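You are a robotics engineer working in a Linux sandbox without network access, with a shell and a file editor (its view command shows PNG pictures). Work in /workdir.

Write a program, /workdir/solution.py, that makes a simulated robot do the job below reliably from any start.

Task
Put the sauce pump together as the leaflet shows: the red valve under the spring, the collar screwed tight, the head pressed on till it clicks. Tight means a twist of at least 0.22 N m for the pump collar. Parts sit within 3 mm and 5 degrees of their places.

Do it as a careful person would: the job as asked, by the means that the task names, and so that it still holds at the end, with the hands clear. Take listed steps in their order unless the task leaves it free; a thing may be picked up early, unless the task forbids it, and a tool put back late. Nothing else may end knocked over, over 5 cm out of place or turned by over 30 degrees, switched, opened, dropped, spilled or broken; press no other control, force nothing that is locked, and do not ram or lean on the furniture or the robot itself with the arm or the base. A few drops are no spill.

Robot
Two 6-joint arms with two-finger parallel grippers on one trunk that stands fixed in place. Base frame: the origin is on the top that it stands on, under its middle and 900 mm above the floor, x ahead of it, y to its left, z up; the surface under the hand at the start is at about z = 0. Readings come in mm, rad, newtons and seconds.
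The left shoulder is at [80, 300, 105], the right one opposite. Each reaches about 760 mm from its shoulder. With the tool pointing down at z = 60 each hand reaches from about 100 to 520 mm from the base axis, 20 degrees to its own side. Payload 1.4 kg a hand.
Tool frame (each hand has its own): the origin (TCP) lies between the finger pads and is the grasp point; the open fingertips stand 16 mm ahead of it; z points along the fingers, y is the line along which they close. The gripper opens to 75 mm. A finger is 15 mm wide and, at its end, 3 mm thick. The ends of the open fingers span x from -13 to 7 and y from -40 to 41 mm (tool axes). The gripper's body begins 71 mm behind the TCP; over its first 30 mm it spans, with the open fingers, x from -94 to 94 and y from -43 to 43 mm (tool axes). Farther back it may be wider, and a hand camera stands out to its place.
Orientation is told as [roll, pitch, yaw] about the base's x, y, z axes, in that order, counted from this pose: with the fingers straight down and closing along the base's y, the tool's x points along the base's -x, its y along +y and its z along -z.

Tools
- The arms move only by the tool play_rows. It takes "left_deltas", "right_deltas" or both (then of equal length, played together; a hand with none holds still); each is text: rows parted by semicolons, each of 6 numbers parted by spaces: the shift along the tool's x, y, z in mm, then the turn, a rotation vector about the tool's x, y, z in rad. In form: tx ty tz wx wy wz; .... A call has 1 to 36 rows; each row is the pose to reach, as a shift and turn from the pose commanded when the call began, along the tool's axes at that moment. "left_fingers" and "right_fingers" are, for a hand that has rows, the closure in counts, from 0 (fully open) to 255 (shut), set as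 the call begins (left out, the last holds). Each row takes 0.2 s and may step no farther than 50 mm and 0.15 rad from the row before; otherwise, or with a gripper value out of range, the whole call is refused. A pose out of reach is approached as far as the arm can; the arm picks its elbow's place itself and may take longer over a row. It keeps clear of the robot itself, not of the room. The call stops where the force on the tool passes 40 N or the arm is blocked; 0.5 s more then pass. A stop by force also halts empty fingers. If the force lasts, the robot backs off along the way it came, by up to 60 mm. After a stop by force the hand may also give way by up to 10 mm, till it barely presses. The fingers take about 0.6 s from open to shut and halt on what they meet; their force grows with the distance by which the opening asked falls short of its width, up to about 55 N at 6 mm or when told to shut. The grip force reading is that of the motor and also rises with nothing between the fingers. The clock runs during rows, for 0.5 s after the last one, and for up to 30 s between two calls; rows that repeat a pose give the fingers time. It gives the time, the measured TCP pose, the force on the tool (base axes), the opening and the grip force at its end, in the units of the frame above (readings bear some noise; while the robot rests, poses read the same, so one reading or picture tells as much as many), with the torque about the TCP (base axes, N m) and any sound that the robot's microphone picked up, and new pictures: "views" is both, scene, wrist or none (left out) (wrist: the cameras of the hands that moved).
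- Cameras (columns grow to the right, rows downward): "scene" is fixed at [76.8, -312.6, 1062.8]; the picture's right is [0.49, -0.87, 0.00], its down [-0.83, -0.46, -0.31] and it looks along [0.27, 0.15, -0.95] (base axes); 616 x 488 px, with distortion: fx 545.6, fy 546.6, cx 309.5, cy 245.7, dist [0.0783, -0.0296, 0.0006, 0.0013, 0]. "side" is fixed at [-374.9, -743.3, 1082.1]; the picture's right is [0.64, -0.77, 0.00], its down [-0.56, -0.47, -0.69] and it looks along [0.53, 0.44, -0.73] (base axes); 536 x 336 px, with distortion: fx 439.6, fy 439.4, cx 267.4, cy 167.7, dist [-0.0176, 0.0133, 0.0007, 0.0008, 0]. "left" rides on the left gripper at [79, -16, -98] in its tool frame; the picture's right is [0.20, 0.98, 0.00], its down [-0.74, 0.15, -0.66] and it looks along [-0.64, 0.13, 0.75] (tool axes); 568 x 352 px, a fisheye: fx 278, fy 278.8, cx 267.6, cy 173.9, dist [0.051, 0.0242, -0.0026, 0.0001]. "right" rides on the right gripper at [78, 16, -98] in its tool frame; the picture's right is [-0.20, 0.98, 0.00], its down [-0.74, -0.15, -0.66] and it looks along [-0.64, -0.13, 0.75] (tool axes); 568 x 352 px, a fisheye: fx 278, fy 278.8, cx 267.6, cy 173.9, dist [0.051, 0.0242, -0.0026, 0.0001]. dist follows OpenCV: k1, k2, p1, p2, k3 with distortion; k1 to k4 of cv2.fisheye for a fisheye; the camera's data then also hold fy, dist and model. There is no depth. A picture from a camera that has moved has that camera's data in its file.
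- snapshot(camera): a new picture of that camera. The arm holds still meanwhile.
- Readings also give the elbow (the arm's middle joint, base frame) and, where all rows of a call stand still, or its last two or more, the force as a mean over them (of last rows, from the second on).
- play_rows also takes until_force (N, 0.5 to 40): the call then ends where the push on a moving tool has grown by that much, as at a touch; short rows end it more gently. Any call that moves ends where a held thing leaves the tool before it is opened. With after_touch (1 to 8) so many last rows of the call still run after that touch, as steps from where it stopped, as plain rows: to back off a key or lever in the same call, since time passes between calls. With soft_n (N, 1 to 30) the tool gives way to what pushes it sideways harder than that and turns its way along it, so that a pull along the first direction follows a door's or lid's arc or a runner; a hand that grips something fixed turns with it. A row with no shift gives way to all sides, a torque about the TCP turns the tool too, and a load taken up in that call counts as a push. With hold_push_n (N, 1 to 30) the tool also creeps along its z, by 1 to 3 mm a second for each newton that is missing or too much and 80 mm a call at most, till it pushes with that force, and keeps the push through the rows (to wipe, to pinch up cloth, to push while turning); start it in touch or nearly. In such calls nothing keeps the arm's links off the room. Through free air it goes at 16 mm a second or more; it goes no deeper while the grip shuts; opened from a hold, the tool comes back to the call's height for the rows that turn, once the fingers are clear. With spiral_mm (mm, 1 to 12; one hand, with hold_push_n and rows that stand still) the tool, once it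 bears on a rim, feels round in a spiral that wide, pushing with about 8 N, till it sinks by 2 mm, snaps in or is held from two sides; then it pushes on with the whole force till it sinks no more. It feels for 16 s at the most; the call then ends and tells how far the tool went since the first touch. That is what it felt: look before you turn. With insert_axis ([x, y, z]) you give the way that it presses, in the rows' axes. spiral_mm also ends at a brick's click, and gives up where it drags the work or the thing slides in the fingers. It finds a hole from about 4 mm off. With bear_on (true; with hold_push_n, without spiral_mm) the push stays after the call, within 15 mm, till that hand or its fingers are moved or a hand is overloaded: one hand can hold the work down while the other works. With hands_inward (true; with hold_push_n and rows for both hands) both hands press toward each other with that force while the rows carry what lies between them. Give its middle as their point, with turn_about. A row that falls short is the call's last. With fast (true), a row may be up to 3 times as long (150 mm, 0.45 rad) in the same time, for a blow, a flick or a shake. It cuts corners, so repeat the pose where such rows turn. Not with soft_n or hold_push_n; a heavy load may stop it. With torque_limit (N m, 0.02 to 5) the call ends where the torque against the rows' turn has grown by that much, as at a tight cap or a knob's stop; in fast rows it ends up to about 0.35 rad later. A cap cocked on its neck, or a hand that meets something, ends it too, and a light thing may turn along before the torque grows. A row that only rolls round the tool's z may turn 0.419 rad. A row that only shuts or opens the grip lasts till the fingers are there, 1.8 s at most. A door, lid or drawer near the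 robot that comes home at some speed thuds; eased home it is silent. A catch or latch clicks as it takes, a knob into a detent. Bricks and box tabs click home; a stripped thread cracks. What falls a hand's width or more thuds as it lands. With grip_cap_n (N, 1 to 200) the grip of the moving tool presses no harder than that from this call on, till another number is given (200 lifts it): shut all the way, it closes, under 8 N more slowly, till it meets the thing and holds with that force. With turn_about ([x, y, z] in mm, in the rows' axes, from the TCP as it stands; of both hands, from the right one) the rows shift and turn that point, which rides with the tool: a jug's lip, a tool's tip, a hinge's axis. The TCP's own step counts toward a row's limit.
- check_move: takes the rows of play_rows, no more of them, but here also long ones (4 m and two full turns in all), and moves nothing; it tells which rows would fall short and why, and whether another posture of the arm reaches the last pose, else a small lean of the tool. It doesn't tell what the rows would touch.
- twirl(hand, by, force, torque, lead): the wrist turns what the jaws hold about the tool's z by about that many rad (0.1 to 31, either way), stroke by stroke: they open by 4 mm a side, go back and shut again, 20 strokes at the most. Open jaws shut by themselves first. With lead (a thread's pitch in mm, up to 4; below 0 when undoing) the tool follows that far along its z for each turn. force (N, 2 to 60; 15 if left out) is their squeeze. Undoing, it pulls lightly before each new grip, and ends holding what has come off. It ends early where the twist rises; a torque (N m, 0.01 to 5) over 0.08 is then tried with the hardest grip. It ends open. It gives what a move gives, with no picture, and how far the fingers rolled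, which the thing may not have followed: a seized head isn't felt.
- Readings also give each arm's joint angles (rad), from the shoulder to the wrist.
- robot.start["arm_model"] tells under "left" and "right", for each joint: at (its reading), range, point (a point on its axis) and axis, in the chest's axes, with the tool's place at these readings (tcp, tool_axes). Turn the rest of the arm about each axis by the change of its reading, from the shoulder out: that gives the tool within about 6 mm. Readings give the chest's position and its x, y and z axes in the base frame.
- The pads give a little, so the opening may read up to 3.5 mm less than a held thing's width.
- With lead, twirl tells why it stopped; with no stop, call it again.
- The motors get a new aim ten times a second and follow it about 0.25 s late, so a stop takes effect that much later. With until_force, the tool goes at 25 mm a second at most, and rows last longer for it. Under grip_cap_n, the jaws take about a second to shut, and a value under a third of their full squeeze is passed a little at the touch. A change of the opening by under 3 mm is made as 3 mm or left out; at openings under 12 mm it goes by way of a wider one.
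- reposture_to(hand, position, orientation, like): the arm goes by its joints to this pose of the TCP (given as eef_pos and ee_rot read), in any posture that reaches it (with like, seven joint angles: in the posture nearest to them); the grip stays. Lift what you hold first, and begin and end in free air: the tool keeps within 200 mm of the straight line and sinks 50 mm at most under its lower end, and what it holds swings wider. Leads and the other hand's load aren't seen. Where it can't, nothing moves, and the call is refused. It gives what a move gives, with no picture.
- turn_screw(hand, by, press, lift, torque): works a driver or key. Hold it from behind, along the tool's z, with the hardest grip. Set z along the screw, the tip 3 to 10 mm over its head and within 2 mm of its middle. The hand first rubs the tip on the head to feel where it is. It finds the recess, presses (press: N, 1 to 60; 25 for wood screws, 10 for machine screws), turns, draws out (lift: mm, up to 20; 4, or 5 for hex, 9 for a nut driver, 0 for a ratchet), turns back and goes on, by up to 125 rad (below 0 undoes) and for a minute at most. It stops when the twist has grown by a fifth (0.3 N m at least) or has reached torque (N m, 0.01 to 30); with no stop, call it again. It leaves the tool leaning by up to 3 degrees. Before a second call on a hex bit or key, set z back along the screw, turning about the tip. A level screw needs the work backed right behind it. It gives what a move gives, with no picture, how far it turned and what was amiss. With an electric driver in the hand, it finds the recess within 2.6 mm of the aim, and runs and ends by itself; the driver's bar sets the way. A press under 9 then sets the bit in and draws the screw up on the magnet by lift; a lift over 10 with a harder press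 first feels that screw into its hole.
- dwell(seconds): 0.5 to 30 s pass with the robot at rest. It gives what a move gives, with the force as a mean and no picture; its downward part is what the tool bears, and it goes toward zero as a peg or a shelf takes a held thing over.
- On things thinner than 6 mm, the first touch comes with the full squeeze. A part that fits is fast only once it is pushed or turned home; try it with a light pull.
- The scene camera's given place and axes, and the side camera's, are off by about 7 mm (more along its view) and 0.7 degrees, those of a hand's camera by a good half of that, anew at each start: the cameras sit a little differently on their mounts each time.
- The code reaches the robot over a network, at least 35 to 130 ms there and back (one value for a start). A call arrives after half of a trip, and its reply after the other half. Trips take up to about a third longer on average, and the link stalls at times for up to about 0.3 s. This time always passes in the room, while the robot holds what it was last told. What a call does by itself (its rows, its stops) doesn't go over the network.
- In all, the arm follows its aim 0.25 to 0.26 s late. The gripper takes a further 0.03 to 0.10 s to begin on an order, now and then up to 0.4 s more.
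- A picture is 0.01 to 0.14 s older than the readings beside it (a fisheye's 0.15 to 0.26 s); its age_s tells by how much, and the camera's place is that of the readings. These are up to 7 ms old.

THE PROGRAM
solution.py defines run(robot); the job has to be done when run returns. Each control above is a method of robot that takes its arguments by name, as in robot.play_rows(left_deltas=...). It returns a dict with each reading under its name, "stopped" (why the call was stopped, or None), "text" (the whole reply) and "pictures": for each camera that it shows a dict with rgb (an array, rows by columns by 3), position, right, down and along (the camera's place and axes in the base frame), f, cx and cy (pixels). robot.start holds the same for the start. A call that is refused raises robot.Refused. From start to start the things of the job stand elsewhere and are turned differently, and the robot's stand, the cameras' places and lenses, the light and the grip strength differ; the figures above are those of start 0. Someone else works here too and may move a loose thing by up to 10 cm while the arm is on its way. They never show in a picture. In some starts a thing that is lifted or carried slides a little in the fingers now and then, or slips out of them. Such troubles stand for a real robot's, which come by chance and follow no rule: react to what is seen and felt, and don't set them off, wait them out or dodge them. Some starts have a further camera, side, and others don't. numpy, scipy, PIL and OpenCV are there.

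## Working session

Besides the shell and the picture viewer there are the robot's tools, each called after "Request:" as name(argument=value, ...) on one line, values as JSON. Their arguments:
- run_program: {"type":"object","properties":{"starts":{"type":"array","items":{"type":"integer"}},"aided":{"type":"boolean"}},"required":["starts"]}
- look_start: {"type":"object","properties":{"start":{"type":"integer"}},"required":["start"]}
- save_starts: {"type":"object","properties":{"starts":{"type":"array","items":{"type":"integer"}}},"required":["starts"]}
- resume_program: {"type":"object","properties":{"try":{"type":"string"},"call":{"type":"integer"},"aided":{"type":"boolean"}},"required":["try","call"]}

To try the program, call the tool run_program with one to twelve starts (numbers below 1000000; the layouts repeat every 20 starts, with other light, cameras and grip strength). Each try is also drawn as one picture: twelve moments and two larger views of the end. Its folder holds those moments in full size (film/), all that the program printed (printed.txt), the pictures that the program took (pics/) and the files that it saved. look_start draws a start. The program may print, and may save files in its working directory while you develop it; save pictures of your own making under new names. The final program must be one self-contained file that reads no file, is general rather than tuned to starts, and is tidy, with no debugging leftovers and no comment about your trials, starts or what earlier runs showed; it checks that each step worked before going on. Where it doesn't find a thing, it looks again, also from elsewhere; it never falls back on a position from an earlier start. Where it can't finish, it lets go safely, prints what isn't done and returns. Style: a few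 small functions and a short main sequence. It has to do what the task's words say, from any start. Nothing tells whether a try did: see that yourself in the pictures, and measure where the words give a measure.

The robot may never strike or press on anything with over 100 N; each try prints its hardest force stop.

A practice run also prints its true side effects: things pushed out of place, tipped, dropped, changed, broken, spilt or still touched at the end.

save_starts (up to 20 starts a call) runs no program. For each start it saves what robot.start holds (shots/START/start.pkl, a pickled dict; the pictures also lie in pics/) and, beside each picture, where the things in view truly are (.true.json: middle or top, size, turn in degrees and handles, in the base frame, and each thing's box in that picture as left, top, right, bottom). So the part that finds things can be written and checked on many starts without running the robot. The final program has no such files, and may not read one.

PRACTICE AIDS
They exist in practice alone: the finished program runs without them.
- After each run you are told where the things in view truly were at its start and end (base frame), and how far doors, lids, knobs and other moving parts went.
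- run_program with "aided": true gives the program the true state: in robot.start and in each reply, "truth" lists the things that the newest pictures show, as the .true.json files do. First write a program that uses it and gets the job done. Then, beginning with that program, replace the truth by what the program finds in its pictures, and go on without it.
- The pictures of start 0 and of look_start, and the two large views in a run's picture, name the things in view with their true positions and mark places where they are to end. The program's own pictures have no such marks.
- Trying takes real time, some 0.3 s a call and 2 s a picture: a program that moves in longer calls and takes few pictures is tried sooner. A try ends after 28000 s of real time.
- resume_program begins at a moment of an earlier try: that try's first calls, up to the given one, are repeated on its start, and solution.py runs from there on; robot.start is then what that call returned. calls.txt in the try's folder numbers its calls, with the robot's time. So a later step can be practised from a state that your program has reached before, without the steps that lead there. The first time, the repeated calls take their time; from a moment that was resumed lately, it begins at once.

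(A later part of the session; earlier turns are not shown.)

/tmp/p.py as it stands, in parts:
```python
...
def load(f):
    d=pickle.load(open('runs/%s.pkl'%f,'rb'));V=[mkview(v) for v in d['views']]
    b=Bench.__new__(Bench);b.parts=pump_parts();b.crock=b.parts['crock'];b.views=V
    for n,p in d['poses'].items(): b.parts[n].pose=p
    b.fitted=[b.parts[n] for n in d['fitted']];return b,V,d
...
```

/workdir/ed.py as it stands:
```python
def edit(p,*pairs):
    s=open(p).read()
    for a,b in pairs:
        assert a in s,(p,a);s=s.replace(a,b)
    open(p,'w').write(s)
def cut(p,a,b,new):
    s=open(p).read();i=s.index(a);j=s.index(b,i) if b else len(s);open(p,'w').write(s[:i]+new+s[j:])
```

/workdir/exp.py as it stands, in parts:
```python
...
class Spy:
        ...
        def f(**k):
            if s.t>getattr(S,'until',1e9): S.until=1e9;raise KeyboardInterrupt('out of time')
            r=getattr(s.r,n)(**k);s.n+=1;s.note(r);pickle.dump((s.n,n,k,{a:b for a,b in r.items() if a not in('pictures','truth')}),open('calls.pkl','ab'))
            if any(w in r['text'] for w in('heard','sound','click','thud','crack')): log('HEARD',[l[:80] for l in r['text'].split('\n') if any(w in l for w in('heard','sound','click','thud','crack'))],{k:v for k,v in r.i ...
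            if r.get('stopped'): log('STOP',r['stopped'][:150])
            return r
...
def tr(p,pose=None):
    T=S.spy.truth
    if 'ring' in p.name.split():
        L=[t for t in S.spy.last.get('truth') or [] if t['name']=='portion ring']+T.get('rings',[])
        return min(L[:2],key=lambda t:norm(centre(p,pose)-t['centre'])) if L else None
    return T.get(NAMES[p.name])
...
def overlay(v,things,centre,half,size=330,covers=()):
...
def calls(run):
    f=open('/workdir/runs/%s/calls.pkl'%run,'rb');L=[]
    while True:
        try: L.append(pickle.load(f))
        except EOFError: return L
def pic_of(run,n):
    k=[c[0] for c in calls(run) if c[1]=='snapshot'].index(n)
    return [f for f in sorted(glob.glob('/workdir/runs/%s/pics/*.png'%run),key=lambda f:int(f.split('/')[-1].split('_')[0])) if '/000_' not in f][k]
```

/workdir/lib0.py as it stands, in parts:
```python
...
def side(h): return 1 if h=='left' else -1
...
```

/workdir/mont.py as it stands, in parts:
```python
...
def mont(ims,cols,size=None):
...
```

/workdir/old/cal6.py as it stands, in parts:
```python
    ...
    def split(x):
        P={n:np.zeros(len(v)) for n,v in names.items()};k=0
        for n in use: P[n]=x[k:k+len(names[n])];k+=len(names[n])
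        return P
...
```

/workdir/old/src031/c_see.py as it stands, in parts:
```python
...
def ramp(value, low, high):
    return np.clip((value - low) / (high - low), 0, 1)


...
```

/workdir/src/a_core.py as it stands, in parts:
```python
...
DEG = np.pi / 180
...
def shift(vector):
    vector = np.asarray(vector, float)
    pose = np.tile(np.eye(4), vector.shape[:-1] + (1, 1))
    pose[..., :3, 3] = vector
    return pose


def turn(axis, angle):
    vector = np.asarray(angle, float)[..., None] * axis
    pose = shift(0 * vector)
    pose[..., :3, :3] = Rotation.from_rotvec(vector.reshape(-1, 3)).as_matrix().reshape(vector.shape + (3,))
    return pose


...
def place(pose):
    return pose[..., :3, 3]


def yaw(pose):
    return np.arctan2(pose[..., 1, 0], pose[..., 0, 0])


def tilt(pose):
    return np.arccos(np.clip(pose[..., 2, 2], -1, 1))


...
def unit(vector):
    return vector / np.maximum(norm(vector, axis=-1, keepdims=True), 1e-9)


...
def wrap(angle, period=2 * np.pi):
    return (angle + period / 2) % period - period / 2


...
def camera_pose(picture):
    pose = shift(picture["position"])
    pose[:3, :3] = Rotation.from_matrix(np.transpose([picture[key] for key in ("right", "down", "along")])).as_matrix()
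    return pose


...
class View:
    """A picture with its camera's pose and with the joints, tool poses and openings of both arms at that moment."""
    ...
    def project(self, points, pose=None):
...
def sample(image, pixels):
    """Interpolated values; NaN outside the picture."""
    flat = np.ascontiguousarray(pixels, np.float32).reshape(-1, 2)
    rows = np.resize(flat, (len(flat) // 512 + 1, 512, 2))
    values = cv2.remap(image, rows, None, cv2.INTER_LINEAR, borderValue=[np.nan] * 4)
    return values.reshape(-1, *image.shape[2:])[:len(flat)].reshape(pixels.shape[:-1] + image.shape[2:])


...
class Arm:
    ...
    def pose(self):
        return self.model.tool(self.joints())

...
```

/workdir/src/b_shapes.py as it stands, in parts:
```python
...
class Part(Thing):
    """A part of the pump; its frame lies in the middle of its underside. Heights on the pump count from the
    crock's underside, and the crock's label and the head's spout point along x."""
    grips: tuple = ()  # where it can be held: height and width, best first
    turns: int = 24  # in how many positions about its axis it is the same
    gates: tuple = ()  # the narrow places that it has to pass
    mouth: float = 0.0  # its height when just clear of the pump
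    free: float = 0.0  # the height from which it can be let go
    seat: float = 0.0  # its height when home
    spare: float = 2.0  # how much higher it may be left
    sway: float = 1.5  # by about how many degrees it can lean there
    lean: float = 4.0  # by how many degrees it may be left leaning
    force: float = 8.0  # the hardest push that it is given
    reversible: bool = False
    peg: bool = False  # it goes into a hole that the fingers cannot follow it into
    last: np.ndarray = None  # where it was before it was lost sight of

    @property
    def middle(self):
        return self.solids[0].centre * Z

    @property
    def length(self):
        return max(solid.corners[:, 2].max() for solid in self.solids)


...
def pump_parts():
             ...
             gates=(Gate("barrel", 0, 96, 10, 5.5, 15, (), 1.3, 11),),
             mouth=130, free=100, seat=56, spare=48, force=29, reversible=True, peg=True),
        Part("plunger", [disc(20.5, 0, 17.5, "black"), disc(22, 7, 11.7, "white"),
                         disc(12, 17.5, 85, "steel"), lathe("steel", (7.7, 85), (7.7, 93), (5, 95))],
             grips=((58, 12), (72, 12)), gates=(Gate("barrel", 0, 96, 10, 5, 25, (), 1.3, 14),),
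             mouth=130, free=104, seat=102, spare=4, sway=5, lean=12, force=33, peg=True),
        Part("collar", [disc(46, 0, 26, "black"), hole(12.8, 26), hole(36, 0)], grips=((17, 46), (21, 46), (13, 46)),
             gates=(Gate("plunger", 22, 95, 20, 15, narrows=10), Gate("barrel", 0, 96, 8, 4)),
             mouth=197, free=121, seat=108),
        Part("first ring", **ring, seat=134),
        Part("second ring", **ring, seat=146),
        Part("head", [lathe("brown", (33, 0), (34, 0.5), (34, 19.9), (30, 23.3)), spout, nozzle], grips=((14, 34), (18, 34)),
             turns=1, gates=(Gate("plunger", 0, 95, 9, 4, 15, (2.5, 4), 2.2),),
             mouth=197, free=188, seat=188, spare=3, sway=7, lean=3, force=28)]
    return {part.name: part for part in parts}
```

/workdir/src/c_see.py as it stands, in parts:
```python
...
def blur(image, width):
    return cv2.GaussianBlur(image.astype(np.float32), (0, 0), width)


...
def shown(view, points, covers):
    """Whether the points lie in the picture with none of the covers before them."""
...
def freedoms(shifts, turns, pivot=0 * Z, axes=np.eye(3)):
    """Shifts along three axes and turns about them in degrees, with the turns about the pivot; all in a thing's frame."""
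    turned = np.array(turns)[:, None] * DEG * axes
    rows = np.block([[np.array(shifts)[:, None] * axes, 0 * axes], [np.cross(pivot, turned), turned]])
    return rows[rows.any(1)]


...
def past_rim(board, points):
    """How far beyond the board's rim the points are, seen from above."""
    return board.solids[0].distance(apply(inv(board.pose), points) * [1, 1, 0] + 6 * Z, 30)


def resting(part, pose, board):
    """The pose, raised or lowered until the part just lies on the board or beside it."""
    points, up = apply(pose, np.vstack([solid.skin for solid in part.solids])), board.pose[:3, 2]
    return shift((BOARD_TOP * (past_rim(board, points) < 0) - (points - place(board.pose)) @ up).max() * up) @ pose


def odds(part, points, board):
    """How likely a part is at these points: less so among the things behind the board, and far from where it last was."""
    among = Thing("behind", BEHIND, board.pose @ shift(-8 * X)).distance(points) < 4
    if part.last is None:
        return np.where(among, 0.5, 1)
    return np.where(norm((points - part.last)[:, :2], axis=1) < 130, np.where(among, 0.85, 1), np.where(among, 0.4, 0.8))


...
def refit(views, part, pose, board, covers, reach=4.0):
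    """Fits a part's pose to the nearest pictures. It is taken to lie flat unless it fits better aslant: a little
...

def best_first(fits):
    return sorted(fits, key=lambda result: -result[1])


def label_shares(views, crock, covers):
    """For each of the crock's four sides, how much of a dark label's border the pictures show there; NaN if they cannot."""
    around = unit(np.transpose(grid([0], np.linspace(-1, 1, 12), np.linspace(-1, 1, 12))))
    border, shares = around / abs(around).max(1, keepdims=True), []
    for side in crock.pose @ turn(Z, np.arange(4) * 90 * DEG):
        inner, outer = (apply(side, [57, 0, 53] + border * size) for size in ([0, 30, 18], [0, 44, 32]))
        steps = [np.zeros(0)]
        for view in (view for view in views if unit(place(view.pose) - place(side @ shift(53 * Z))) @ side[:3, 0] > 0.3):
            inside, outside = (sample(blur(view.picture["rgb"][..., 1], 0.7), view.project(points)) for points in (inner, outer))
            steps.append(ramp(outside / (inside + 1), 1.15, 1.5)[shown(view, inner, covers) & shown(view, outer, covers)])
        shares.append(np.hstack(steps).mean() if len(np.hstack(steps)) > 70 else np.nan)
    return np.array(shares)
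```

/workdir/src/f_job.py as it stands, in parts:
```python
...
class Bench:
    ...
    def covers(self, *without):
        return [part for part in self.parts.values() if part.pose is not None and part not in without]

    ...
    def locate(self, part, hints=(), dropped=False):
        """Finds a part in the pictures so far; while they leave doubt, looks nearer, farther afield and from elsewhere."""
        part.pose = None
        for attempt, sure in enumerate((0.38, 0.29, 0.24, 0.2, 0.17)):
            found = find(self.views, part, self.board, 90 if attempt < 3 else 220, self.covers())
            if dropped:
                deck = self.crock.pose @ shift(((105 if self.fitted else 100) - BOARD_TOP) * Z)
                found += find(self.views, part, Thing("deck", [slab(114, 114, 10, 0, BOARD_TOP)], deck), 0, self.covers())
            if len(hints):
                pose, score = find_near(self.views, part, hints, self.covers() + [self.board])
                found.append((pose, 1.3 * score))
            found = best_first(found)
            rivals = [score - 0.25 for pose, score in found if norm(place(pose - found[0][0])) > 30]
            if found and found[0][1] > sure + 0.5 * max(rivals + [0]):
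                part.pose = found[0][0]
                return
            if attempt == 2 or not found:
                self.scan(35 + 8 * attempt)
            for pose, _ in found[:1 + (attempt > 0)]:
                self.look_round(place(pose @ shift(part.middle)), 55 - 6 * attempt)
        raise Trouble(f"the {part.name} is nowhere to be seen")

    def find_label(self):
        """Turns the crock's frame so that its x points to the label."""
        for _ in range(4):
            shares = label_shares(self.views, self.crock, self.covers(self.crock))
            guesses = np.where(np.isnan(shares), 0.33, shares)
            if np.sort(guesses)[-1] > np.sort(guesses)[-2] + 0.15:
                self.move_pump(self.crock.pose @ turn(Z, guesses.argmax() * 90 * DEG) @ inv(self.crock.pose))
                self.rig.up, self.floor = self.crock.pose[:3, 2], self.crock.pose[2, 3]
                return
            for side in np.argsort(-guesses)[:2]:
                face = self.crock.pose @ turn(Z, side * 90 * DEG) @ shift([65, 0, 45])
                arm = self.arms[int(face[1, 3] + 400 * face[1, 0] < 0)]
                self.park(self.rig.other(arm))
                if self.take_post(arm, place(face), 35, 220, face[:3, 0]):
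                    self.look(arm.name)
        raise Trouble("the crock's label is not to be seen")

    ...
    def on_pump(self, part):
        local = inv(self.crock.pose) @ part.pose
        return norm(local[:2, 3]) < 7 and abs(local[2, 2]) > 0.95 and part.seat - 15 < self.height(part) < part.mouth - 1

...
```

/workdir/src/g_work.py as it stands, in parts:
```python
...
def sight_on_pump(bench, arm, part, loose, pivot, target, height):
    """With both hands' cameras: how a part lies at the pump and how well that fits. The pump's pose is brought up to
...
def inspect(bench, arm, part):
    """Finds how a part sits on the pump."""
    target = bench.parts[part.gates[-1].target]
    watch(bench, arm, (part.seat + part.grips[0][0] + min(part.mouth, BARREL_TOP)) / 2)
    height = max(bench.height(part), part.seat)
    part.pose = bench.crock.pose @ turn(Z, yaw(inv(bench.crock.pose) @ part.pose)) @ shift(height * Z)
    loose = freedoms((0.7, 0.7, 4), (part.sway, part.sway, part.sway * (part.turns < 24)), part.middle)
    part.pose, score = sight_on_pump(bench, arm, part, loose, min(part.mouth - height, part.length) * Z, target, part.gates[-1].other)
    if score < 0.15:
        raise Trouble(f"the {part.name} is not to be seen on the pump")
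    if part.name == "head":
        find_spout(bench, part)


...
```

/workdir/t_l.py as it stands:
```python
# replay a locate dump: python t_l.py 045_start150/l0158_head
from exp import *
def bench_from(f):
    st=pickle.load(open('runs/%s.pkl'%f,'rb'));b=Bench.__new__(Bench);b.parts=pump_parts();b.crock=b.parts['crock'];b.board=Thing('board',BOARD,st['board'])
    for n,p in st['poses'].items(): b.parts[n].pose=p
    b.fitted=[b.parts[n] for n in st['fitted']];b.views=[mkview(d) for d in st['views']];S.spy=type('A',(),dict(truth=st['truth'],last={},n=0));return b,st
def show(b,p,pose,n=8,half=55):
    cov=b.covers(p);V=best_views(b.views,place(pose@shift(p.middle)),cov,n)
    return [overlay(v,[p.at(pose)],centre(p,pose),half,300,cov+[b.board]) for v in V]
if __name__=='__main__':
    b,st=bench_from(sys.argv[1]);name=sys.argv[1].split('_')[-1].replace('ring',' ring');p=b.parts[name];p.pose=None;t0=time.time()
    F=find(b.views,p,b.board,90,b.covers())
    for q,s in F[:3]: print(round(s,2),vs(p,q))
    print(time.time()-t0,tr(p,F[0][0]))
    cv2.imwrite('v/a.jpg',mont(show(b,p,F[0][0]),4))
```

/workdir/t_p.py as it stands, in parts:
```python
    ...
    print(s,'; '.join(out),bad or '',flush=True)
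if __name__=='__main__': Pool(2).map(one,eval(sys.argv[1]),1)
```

View /workdir/v/a.jpg

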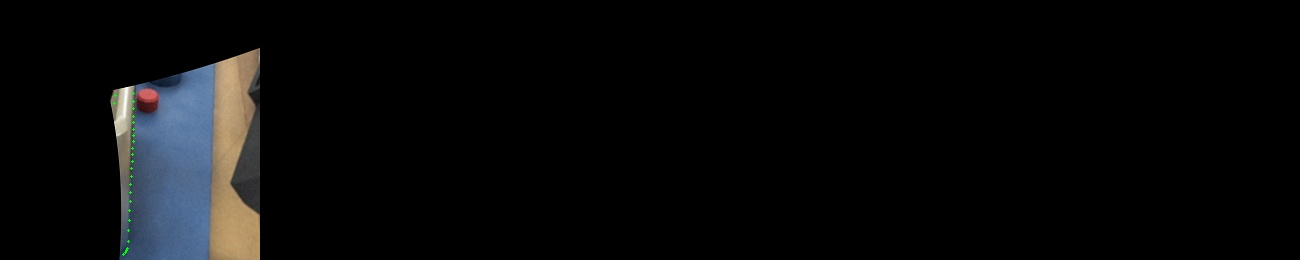

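```bash
cd /workdir && cat > cl.py <<'EOF'
# pictures of a clean run by call number
from exp import *
import json
def shots(run):
    C=[l.split() for l in open('/workdir/runs/%s/calls.txt'%run)];C=[(int(c[0]),float(c[1])) for c in C if c[3]=='snapshot']
    F=[f for f in sorted(glob.glob('/workdir/runs/%s/pics/*.png'%run),key=lambda f:int(f.split('/')[-1].split('_')[0])) if '/000_' not in f]
    return [(n,t,f) for (n,t),f in zip(C,F)]
def crop(f,c,half,size=260,txt=''):
    d=json.load(open(f[:-3]+'json'));d['rgb']=cv2.imread(f)[:,:,::-1].copy();v=View('x',d,camera_pose(d),{},{},np.ones(3))
    im=overlay(v,[],c,half,size);cv2.putText(im,txt,(3,14),0,.45,(255,255,255),1);return im
if __name__=='__main__':
    run,a,b,c,half=sys.argv[1],float(sys.argv[2]),float(sys.argv[3]),eval(sys.argv[4]),float(sys.argv[5])
    L=[s for s in shots(run) if a<=s[1]<=b]
    cv2.imwrite('v/a.jpg',mont([crop(f,c,half,220,'%d %.0fs %s'%(n,t,f.split('_')[-1][:-4])) for n,t,f in L],6));print(len(L))
EOF
python cl.py 054_start360 1395 1680 "(234,-175,165)" 65
```

```text
37
```

View /workdir/v/a.jpg

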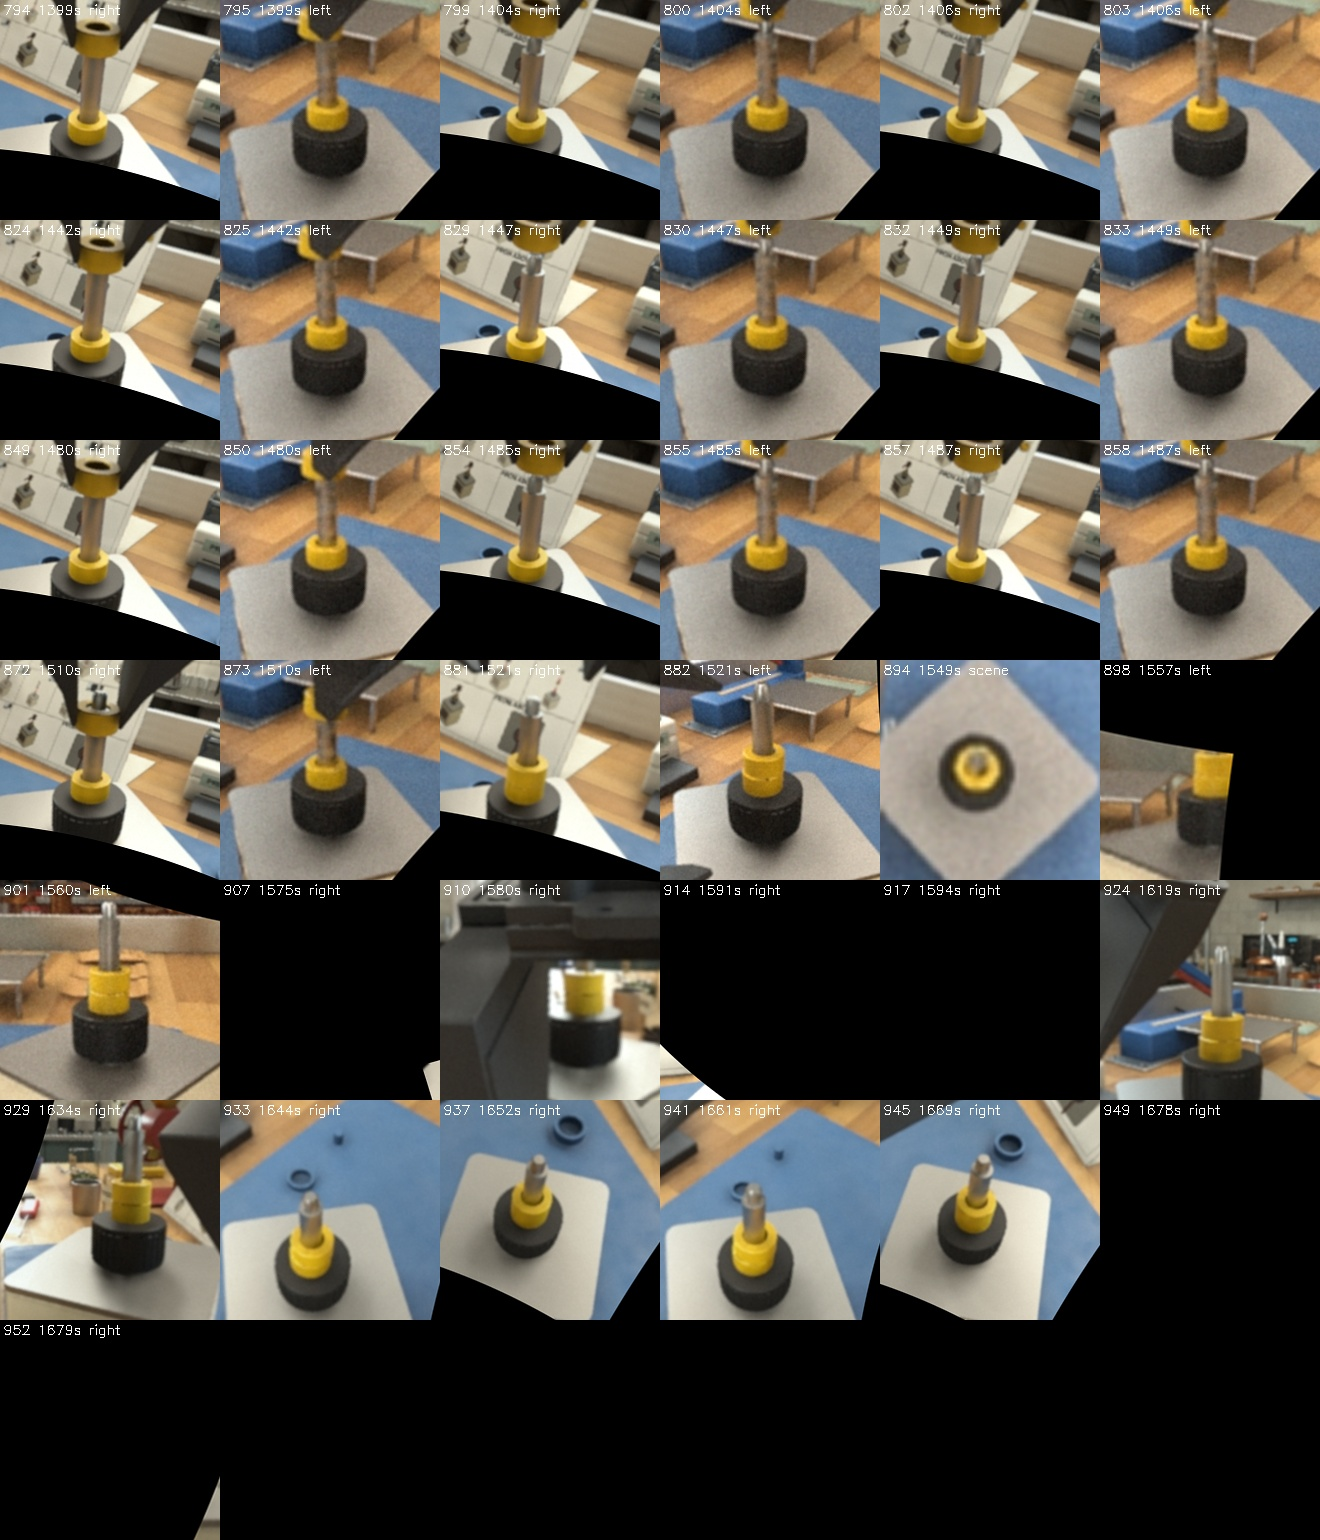

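```bash
cd /workdir && cat > v.py <<'EOF'
import glob,re,numpy as np,collections
R=collections.defaultdict(list)
for f in sorted(glob.glob('runs/04[5-9]*/log.txt')+glob.glob('runs/05*/log.txt')):
    prev=[]
    for l in open(f):
        m=re.match(r'\s*(\d+)\s+find (\w+(?: ring)?) (\[.*\])',l)
        if m: prev.append((int(m[1]),eval(m[3])))
        m=re.match(r'\s*(\d+)\s+located (\w+(?: ring)?) \[(.*?)\].*?err \[(.*?)\]',l)
        if m:
            p=np.array(m[3].split(),float);e=np.linalg.norm(np.array(m[4].split(),float));n=int(m[1])
            c=[s for k,F in prev if k==n for q,s in F if np.linalg.norm(np.array(q)-p[:2])<40]
            if n>150 or e>8 or (c and max(c)<0.3): print(f[5:17],n,m[2],p,'err %.0f'%e,'score',max(c) if c else None,'rounds',len({k for k,_ in prev}))
            if c: R[m[2]].append(max(c))
            prev=[]
for k,v in R.items(): print(k,len(v),np.quantile(v,[0,.05,.2,.5]).round(2))
EOF
python v.py | tail -75
```

```text
049_start228 665 first ring [294. -43.  19.] err 1 score 0.45 rounds 1
049_start228 796 second ring [ 484. -518.   12.] err 2 score 0.33 rounds 2
049_start228 821 second ring [ 374. -473.   25.] err 3 score 0.35 rounds 1
049_start230 219 barrel [223. 197.  32.] err 4 score None rounds 1
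049_start230 379 valve [389. 180.  22.] err 1 score 0.49 rounds 2
049_start230 410 valve [226. 188.  22.] err 2 score 0.6 rounds 1
049_start230 475 valve [208.  30.  25.] err 4 score 0.47 rounds 2
049_start230 509 valve [224. 180.  22.] err 3 score 0.41 rounds 1
049_start230 952 first ring [341.  24.  20.] err 2 score 0.38 rounds 2
049_start230 1109 head [199. 184.  26.] err 3 score 0.47 rounds 1
049_start232 415 lid [275. 106.  27.] err 3 score 0.4 rounds 1
049_start232 493 barrel [273. 105.  62.] err 3 score 0.44 rounds 1
049_start232 523 barrel [275. 107.  63.] err 4 score 0.54 rounds 1
049_start232 553 barrel [277. 105.  62.] err 3 score 0.44 rounds 1
049_start232 583 barrel [276. 106.  63.] err 4 score 0.52 rounds 1
049_start232 614 barrel [278. 106.  62.] err 3 score 0.46 rounds 1
049_start232 645 barrel [275. 106.  63.] err 4 score 0.48 rounds 1
049_start232 675 barrel [276. 105.  61.] err 3 score 0.43 rounds 1
049_start232 708 barrel [276. 104.  62.] err 4 score 0.47 rounds 1
049_start232 740 barrel [274. 107.  63.] err 4 score 0.53 rounds 1
049_start232 772 barrel [278. 106.  63.] err 4 score 0.45 rounds 1
049_start232 802 barrel [278. 105.  62.] err 3 score 0.46 rounds 1
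049_start232 833 barrel [277. 106.  63.] err 4 score 0.55 rounds 1
049_start233 380 spring [441.  50.  38.] err 6 score 0.44 rounds 2
049_start233 800 second ring [481.  90.  13.] err 2 score 0.37 rounds 2
049_start233 833 second ring [273. 195.  25.] err 2 score 0.48 rounds 1
049_start235 384 spring [358. -97.  22.] err 1 score 0.56 rounds 2
049_start235 410 spring [ 324. -200.   34.] err 2 score 0.49 rounds 1
049_start235 796 second ring [ 303. -206.   20.] err 2 score 0.59 rounds 1
049_start235 854 second ring [ 251. -131.   19.] err 1 score 0.53 rounds 2
049_start235 945 head [ 300. -124.   19.] err 6 score 0.42 rounds 1
049_start236 65 head [ 479. -499.   15.] err 2 score 0.26 rounds 3
049_start236 498 collar [366. -41.  26.] err 1 score 0.49 rounds 2
049_start236 702 first ring [ 265. -407.   22.] err 5 score 0.49 rounds 1
049_start236 833 head [ 288. -497.   29.] err 5 score 0.37 rounds 1
050_start252 153 crock [ 190. -191.   63.] err 4 score 0.38 rounds 1
050_start252 218 crock [ 214. -187.   65.] err 3 score 0.3 rounds 2
050_start252 263 crock [ 226. -149.   65.] err 3 score 0.4 rounds 1
050_start272 167 crock [ 214. -188.   65.] err 3 score 0.29 rounds 2
050_start272 218 crock [ 243. -132.   65.] err 3 score 0.38 rounds 1
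050_start292 178 crock [ 246. -139.   64.] err 3 score 0.31 rounds 1
052_start241 407 lid [278. 112.  28.] err 4 score 0.47 rounds 1
052_start241 1078 head [ 249. -222.   28.] err 5 score 0.44 rounds 1
052_start245 251 barrel [427.  11.  60.] err 2 score 0.5 rounds 2
052_start247 179 barrel [465. 192.  60.] err 1 score 0.45 rounds 3
052_start247 638 first ring [287. 193.  21.] err 3 score 0.6 rounds 1
052_start249 202 barrel [502. -63.  24.] err 3 score None rounds 3
052_start249 236 barrel [272. 175.  36.] err 9 score None rounds 1
052_start249 396 valve [378. 140.  22.] err 2 score 0.57 rounds 2
052_start249 866 second ring [ 336. -320.   21.] err 4 score 0.56 rounds 1
052_start249 979 head [320.  60.  24.] err 1 score 0.44 rounds 1
052_start249 1036 head [334.  25.  25.] err 2 score 0.42 rounds 2
052_start251 265 spring [ 373. -319.   37.] err 2 score 0.41 rounds 1
052_start251 818 head [ 260. -250.   26.] err 3 score 0.41 rounds 1
052_start257 795 head [ 307. -201.   29.] err 6 score 0.36 rounds 1
052_start332 103 crock [ 242. -124.   66.] err 4 score 0.24 rounds 2
052_start332 434 valve [253. 406.  14.] err 441 score 0.21 rounds 5
052_start332 497 valve [251. 398.  11.] err 436 score None rounds 3
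052_start332 636 valve [259. 467.  11.] err 487 score 0.17 rounds 6
052_start332 780 valve [255. 386.  26.] err 424 score 0.21 rounds 5
052_start332 1076 valve [278. 387.  11.] err 410 score 0.28 rounds 11
052_start332 1234 valve [293. 379.  26.] err 395 score 0.22 rounds 6
052_start332 1371 valve [329. 430.  12.] err 419 score 0.25 rounds 5
052_start352 288 valve [503. 181.   7.] err 3 score 0.43 rounds 2
052_start352 370 spring [276. 157.  24.] err 5 score 0.39 rounds 1
052_start352 611 collar [293.  50.  29.] err 4 score 0.42 rounds 1
crock 80 [0.24 0.3  0.32 0.38]
lid 78 [0.33 0.36 0.41 0.45]
barrel 75 [0.25 0.33 0.41 0.45]
collar 76 [0.28 0.33 0.39 0.47]
head 91 [0.26 0.3  0.34 0.41]
first ring 75 [0.32 0.38 0.44 0.5 ]
second ring 86 [0.3  0.32 0.35 0.44]
valve 98 [0.17 0.28 0.45 0.57]
spring 89 [0.32 0.4  0.44 0.51]
```

View /workdir/runs/054_start368/film.png

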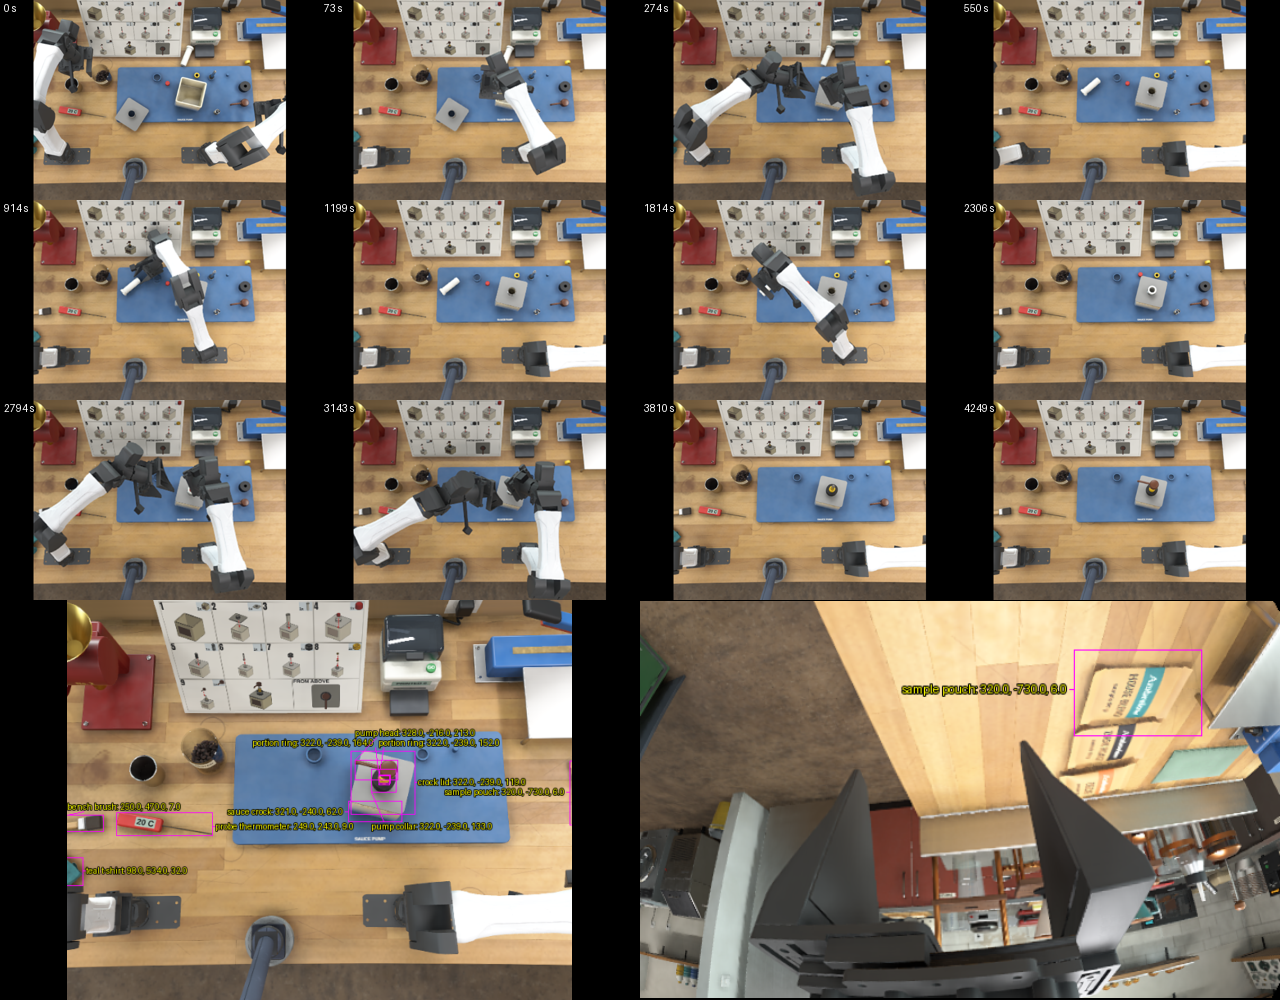

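```bash
cd /workdir && cat > v.py <<'EOF'
from cl import *
L=[s for s in shots('054_start368') if 520<=s[1]<=1250]
I=[];c=np.array([335,0,28.])
for n,t,f in L:
    d=json.load(open(f[:-3]+'json'))
    if norm(np.array(d['position'])-c)<290 and unit(c-d['position'])@d['along']>.7: I.append(crop(f,c,90,215,'%d %.0fs %s'%(n,t,f.split('_')[-1][:-4])))
print(len(L),len(I));cv2.imwrite('v/a.jpg',mont(I[:30],6))
EOF
python v.py
```

```text
46 28
```

View /workdir/v/a.jpg

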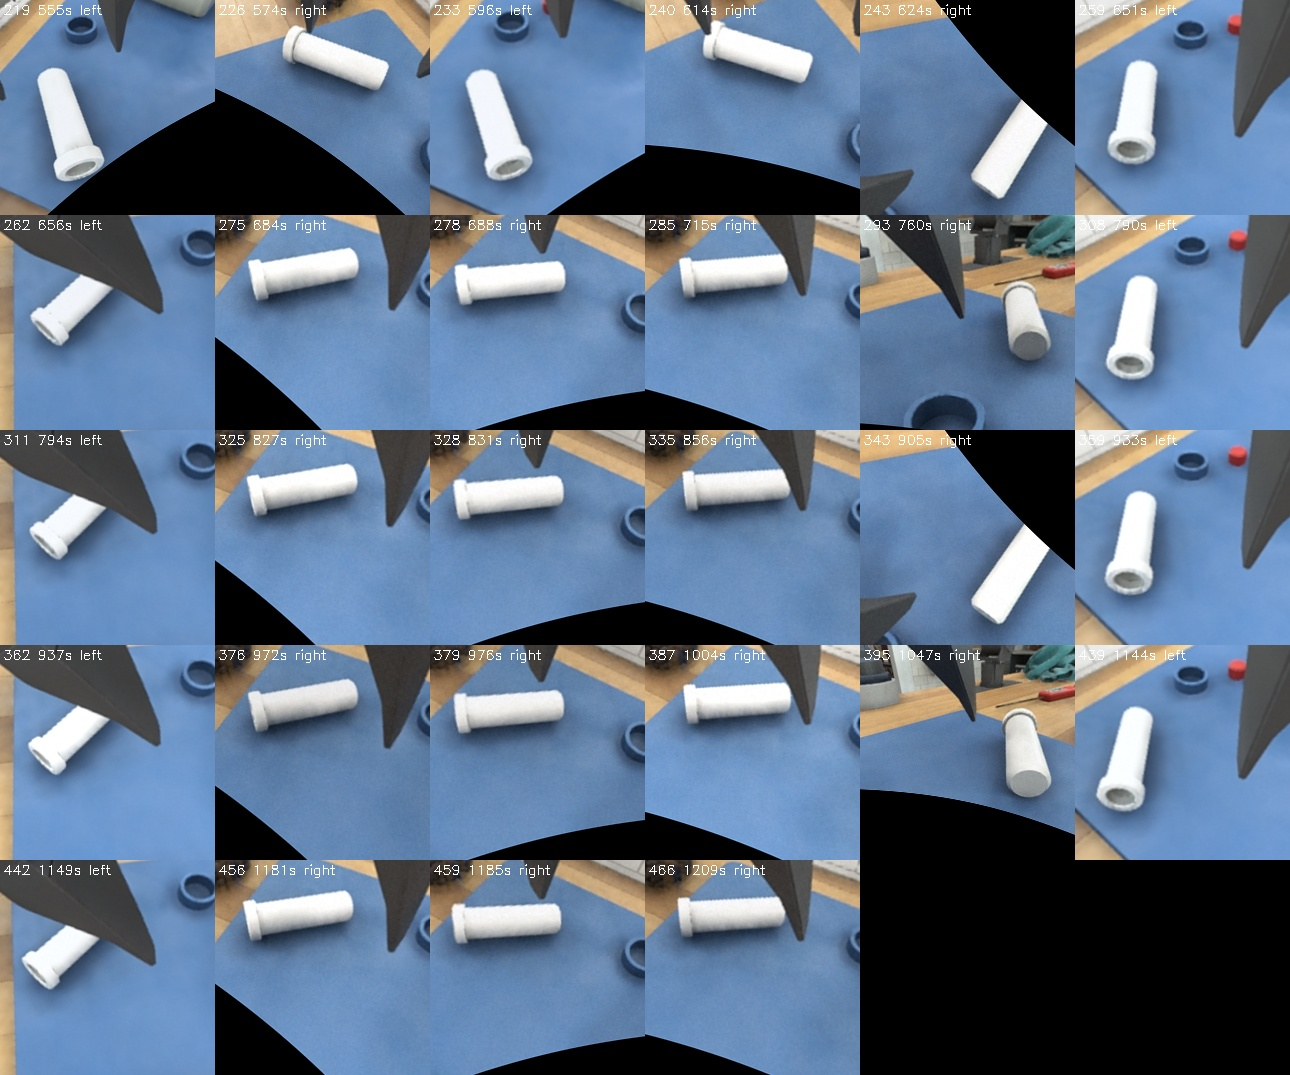

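```bash
cd /workdir && cat > v.py <<'EOF'
from t_l import *
from multiprocessing import Pool
def flips(b,p,pose):
    cov=b.covers(p);out=[]
    for q in (pose,resting(p,pose@shift(p.length*Z)@turn(X,np.pi),b.board)):
        out.append(refit(b.views,p,q,b.board,cov,6)[1])
    return out
def one(f):
    try: b,st=bench_from(f[5:-4])
    except Exception as e: return []
    R=[]
    for n in ('barrel','collar','head'):
        p=b.parts[n]
        if p.pose is None or p in b.fitted: continue
        t=tr(p);R.append((f[5:-4],n,round(tilt(p.pose)/DEG),t and t['tilt'],*np.round(flips(b,p,p.pose),2)))
    return R
F=sorted(glob.glob('runs/049*/b0*_lid.pkl')+glob.glob('runs/05*/b0*_lid.pkl')+glob.glob('runs/047*/b0*_lid.pkl'))
R=sum(Pool(2).map(one,F),[])
for n in('barrel','collar','head'):
    Q=[r for r in R if r[1]==n];print(n,len(Q),np.sort([r[5]/r[4] for r in Q]).round(2))
for r in R:
    if r[2]>20: print(r)
EOF
time python v.py
```

```text
barrel 29 [0.6  0.61 0.61 0.62 0.63 0.64 0.66 0.67 0.67 0.67 0.68 0.69 0.7  0.72 0.73 0.74 0.76 0.79 0.79 0.79 0.8  0.81 0.82 0.82 0.82 0.82 0.84 0.86 0.91]
collar 29 [0.47 0.48 0.48 0.5  0.5  0.51 0.52 0.54 0.55 0.56 0.56 0.57 0.57 0.57 0.57 0.57 0.58 0.58 0.58 0.59 0.6  0.6  0.6  0.6  0.6  0.62 0.63 0.74 0.74]
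head 29 [0.62 0.62 0.64 0.7  0.7  0.7  0.72 0.73 0.73 0.73 0.74 0.75 0.75 0.76 0.77 0.77 0.77 0.8  0.83 0.84 0.84 0.85 0.86 0.88 0.88 0.9  0.9  0.93 0.96]
('047_start184/b0079_lid', 'barrel', 64, 63, np.float64(0.32), np.float64(0.29))
('047_start187/b0073_lid', 'collar', 29, 28, np.float64(0.39), np.float64(0.24))
('047_start188/b0086_lid', 'barrel', 90, 88, np.float64(0.42), np.float64(0.28))
('047_start189/b0093_lid', 'barrel', 47, 45, np.float64(0.33), np.float64(0.26))
('047_start190/b0148_lid', 'barrel', 90, 88, np.float64(0.51), np.float64(0.42))
('047_start190/b0148_lid', 'head', 35, 33, np.float64(0.26), np.float64(0.2))
('047_start196/b0073_lid', 'barrel', 80, 79, np.float64(0.5), np.float64(0.41))
('049_start228/b0067_lid', 'barrel', 90, 88, np.float64(0.5), np.float64(0.36))
('049_start230/b0064_lid', 'barrel', 90, 88, np.float64(0.5), np.float64(0.41))
('049_start230/b0064_lid', 'head', 33, 33, np.float64(0.3), np.float64(0.21))
('049_start236/b0071_lid', 'barrel', 80, 79, np.float64(0.49), np.float64(0.4))
('049_start236/b0071_lid', 'head', 22, 18, np.float64(0.26), np.float64(0.23))
('052_start245/b0084_lid', 'head', 29, 27, np.float64(0.33), np.float64(0.21))
('052_start247/b0070_lid', 'collar', 28, 28, np.float64(0.38), np.float64(0.22))
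('052_start249/b0083_lid', 'barrel', 47, 45, np.float64(0.38), np.float64(0.3))
real	0m32.557s
user	0m57.201s
sys	0m0.826s
```

```bash
cd /workdir && cat > p1.py <<'EOF'
from ed import *
edit('src/c_see.py',
('''    if part.last is None:
        return np.where(among, 0.5, 1)
    return np.where(norm((points - part.last)[:, :2], axis=1) < 130, np.where(among, 0.85, 1), np.where(among, 0.4, 0.8))
''','''    if part.last is None:
        return np.where(among, 0.5, np.where(past_rim(board, points) < 100, 1, 0.7))
    return np.where(norm((points - part.last)[:, :2], axis=1) < 130, np.where(among, 0.85, 1), np.where(among, 0.4, 0.7))
'''),
('''def best_first(fits):''','''def right_way_round(views, part, board, covers):
    """The part's pose, or the one end for end if that fits better."""
    flipped = part.pose @ shift(part.length * Z) @ turn(X, np.pi)
    (_, score), (other, rival) = (refit(views, part, pose, board, covers, 6) for pose in (part.pose, flipped))
    return other if rival > 1.05 * score else part.pose


def best_first(fits):'''),
('''        steps = [np.zeros(0)]
        for view in (view for view in views if unit(place(view.pose) - place(side @ shift(53 * Z))) @ side[:3, 0] > 0.3):
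            inside, outside = (sample(blur(view.picture["rgb"][..., 1], 0.7), view.project(points)) for points in (inner, outer))
            steps.append(ramp(outside / (inside + 1), 1.15, 1.5)[shown(view, inner, covers) & shown(view, outer, covers)])
        shares.append(np.hstack(steps).mean() if len(np.hstack(steps)) > 70 else np.nan)
''','''        steps, weights = np.zeros((2, len(views), len(border)))
        for k, view in enumerate(views):
            squareness = ramp(unit(place(view.pose) - place(side @ shift([55, 0, 53]))) @ side[:3, 0], 0.2, 0.6)
            inside, outside = (sample(blur(view.picture["rgb"][..., 1], 0.7), view.project(points)) for points in (inner, outer))
            steps[k] = np.nan_to_num(ramp(outside / (inside + 1), 1.15, 1.5))
            weights[k] = squareness ** 2 * (shown(view, inner, covers) & shown(view, outer, covers))
        shares.append(np.average(steps, weights=weights) if weights.sum() > 20 else np.nan)
'''))
edit('src/f_job.py',
('enumerate((0.38, 0.29, 0.24, 0.2, 0.17))','enumerate((0.38, 0.29, 0.25, 0.23, 0.22))'),
('''                found.append((pose, 1.3 * score))
''','''                found.append((pose, score * (1.3 if pose[2, 3] > 30 or part.name == "plunger" else 1)))
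'''),
('''                part.pose = found[0][0]
                return
''','''                part.pose = found[0][0]
                if not (part.reversible or part.name in ("crock", "lid") or self.on_pump(part)):
                    part.pose = right_way_round(self.views, part, self.board, self.covers(part))
                return
'''),
('''        for _ in range(4):
            shares = label_shares(self.views, self.crock, self.covers(self.crock))
            guesses = np.where(np.isnan(shares), 0.33, shares)
''','''        for unseen in (0.1, 0.1, 0.33, 0.33):  # only at last does it go by the sides on which the label is not
            shares = label_shares(self.views, self.crock, self.covers(self.crock))
            guesses = np.where(np.isnan(shares), unseen, shares)
'''),
('''            if np.sort(guesses)[-1] > np.sort(guesses)[-2] + 0.15:
''','''            if np.sort(guesses)[-1] > max(np.sort(guesses)[-2] + 0.2, 0.3):
'''))
edit('src/g_work.py',
('''    """Finds how a part sits on the pump."""
''','''    """Finds how a part sits on the pump: where it was let go, or where it may have slid to."""
'''),
('''    height = max(bench.height(part), part.seat)
    part.pose = bench.crock.pose @ turn(Z, yaw(inv(bench.crock.pose) @ part.pose)) @ shift(height * Z)
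    loose = freedoms((0.7, 0.7, 4), (part.sway, part.sway, part.sway * (part.turns < 24)), part.middle)
    part.pose, score = sight_on_pump(bench, arm, part, loose, min(part.mouth - height, part.length) * Z, target, part.gates[-1].other)
    if score < 0.15:
''','''    left_at, spin, fits = max(bench.height(part), part.seat), turn(Z, yaw(inv(bench.crock.pose) @ part.pose)), []
    loose = freedoms((0.7, 0.7, 4), (part.sway, part.sway, part.sway * (part.turns < 24)), part.middle)
    for height in [left_at] + [part.slides_to] * (0 < part.slides_to < left_at - 6):
        part.pose, top = bench.crock.pose @ spin @ shift(height * Z), min(part.mouth - height, part.length)
        fits.append(sight_on_pump(bench, arm, part, loose, top * Z, target, part.gates[-1].other))
    part.pose, score = best_first(fits)[0]
    if score < 0.15:
'''))
edit('src/b_shapes.py',
('''    spare: float = 2.0  # how''','''    slides_to: float = 0.0  # the height to which it sinks by its own weight, if it does
    spare: float = 2.0  # how'''),
('mouth=197, free=121, seat=108)','mouth=197, free=121, seat=108, slides_to=118)'),
('Part("first ring", **ring, seat=134)','Part("first ring", **ring, seat=134, slides_to=134)'),
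('Part("second ring", **ring, seat=146)','Part("second ring", **ring, seat=146, slides_to=146)'))
EOF
python p1.py; grep -h -B6 "b.*screw\|screwed" runs/052*/log.txt | grep INSPECT | cut -c1-120 | head; grep -h "INSPECT" runs/052*/log.txt | awk '{print $3,$4,$5,$6,$7,$8}' | sed 's/\[ */[/' | head -70 | paste - - -
cat > v.py <<'EOF'
from t_l import *
from multiprocessing import Pool
def one(f):
    b,st=bench_from(f[5:-4]);t=st['truth'].get('sauce crock')
    return f[5:17],np.round(label_shares(b.views,b.crock,b.covers(b.crock)),2).tolist(),t and round(wrap(yaw(b.crock.pose)/DEG+90-t['yaw'],360))
F=sorted(glob.glob('runs/049*/b0*_lid.pkl')+glob.glob('runs/05*/b0*_lid.pkl')+glob.glob('runs/047*/b0*_lid.pkl'))
for r in Pool(2).map(one,F): print(*r)
EOF
python v.py
```

```text
0.49/0.45 [-0.3 0.7 93.4] t0.5 y-179.8	0.39/0.48 [0.2 -0. 36.1] t0.1	0.33/0.55 [-0.3 -0.1 34.2] t0.2 y-0.0
0.23/0.55 0.23/0.55 [0.1 -0.1 102.1]	0.50/0.45 [-0.1 -0.3 116.3] t0.5	0.53/0.65 [-0.1 -0.1 107.9] t0.3
0.45/0.35 [-0.5 -0.3 134.1] t0.8	0.40/0.41 [-1. -0.4 146.2] t0.6	0.63/0.71 [-2. 0.1 189.1] t3.0
0.62/0.71 [-1.8 -0.5 188.8] t2.1	0.51/0.30 [-0.5 -0. 94.3] t1.1 y89.6	0.42/0.54 [-0.1 -0.1 97.6] t0.1 y74.1
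0.41/0.49 [-0. 0.2 34.4] t0.1 y0.0	0.22/0.53 0.23/0.53 [-0. -0.2 102.2]	0.45/0.50 [-0.1 0.3 116.4] t0.4
0.49/0.61 [0.1 0.2 107.5] t0.4	0.55/0.37 [-0.3 -0.1 133.8] t0.4	0.45/0.41 [0.5 -0.4 146. ]
0.67/0.64 [-0.7 0.9 189.1] t1.9	0.49/0.53 [-0.2 0. 94.1] t0.5 y89.9	0.40/0.50 [-0.2 0.4 38.5] t0.2 y45.2
0.40/0.52 [-0. 0. 33.5] t0.1 y0.0	0.20/0.46 0.20/0.44 [-0.1 0. 101.4]	0.40/0.48 [-0.5 0. 96.3] t0.8 y-0.0
0.50/0.49 [-0.3 0.1 116.1] t0.5	0.40/0.50 [0.1 0. 107.9] t0.3	0.51/0.38 [0.4 0.4 134.6] t0.2
0.36/0.42 [0.4 0.3 146.3] t0.3	0.57/0.68 [-0.4 1.1 190.6] t1.9	0.48/0.48 [0.2 0.6 94. ]
0.38/0.50 [0. 0. 36.7] t0.0	0.36/0.52 [-0. 0.1 34.2] t0.1 y0.0	0.23/0.51 0.24/0.51 [-0.1 -0.1 102.8]
0.44/0.50 [0.1 0.1 116.8] t0.3	0.43/0.65 [-0.2 -0.1 107.9] t0.2	0.48/0.34 [-0.1 -0.2 134.3] t0.1
0.36/0.41 [0.3 -0. 145.7] t0.3	0.60/0.74 [-1. -0.5 189.5] t1.7	0.49/0.44 [-0.3 -0.5 93.4] t1.2 y-89.5
0.40/0.45 [0.1 0. 37.5] t0.1	0.33/0.54 [0.2 0. 34.5] t0.1	0.20/0.52 0.21/0.53 [-0.2 -0. 102.3]
0.41/0.48 [0.2 0.1 116.1] t0.4	0.41/0.55 [0.3 -0.1 108.7] t0.3	0.41/0.32 [0.3 -0.3 134.5] t0.7
0.39/0.41 [0.5 -1. 146.4] t0.6	0.58/0.60 [0.6 -0.9 189.8] t4.2	0.58/0.59 [0.4 -0.4 188.9] t1.3
0.50/0.49 [-0.4 -0.1 95. ] t0.7	0.42/0.56 [0.1 -0.1 35. ]	0.20/0.57 0.20/0.55 [0. 0.1 102.4]
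0.42/0.49 [0.1 -0.1 116.5] t0.5	0.50/0.63 [0.2 -0.1 107.9] t0.5	0.54/0.37 [0. -0.7 133.9] t0.4
0.41/0.41 [-0.3 -0.4 145.7] t0.4	0.61/0.67 [0.7 -0.4 188.8] t1.6	0.54/0.38 [-0.2 0.2 94.1] t0.8 y-179.5
0.41/0.56 [0.2 0.1 36.9] t0.1	0.36/0.54 [-0.1 0. 34.7] t0.1 y0.0	0.21/0.58 0.22/0.58 [0.2 -0.2 103.2]
0.19/0.52 0.44/0.53 [-0.2 0.4 116.4]	0.44/0.61 [-0. -0.2 108.1] t0.1	0.46/0.37 [-0.2 0.3 134.1] t0.4
0.37/0.43 [0. 0.2 146.3] t0.1	0.58/0.61 [-1.3 0.9 189.2] t2.0	0.50/0.41 [0.2 0.4 93.7] t0.4
0.33/0.48 [0.1 0.2 38.4] t0.1	0.31/0.51 [0. 0. 33.8] t0.0	0.54/0.44 [-0.1 0.3 93.9] t0.5 y90.1
0.36/0.58 [-0. -0.2 36. ] t0.1		
047_start183 [0.92, nan, 0.0, 0.0] 0
047_start184 [0.95, nan, nan, 0.0] 0
047_start186 [0.78, nan, 0.0, 0.0] 1
047_start187 [0.89, 0.0, nan, 0.0] 0
047_start188 [0.9, 0.0, 0.0, nan] 0
047_start189 [0.96, 0.0, nan, 0.0] 0
047_start190 [0.98, 0.0, 0.0, 0.0] 0
047_start192 [0.9, 0.0, 0.0, nan] 0
047_start193 [0.88, 0.01, nan, 0.01] 0
047_start196 [0.9, 0.0, 0.0, 0.01] 0
049_start220 [1.0, 0.0, nan, 0.0] 0
049_start222 [0.92, nan, 0.0, nan] 0
049_start223 [0.9, nan, 0.0, 0.0] 0
049_start228 [0.94, 0.0, nan, nan] 0
049_start230 [0.94, 0.0, 0.0, 0.0] -1
049_start232 [0.95, 0.0, 0.0, nan] 0
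049_start233 [0.89, 0.0, nan, 0.01] 0
049_start235 [0.89, 0.0, nan, 0.0] 0
049_start236 [0.97, 0.06, 0.0, 0.0] 1
049_start239 [0.89, nan, 0.0, nan] 0
052_start241 [0.9, 0.0, nan, 0.0] 0
052_start245 [nan, nan, 0.02, 0.0] -90
052_start246 [0.93, nan, 0.0, 0.0] 0
052_start247 [0.92, 0.0, nan, 0.0] 0
052_start249 [nan, 0.01, nan, 0.0] 0
052_start251 [nan, 0.0, 0.0, 0.0] 0
052_start257 [0.87, 0.03, nan, 0.0] 0
052_start332 [nan, nan, nan, 0.0] -1
052_start352 [nan, nan, nan, nan] 0
```

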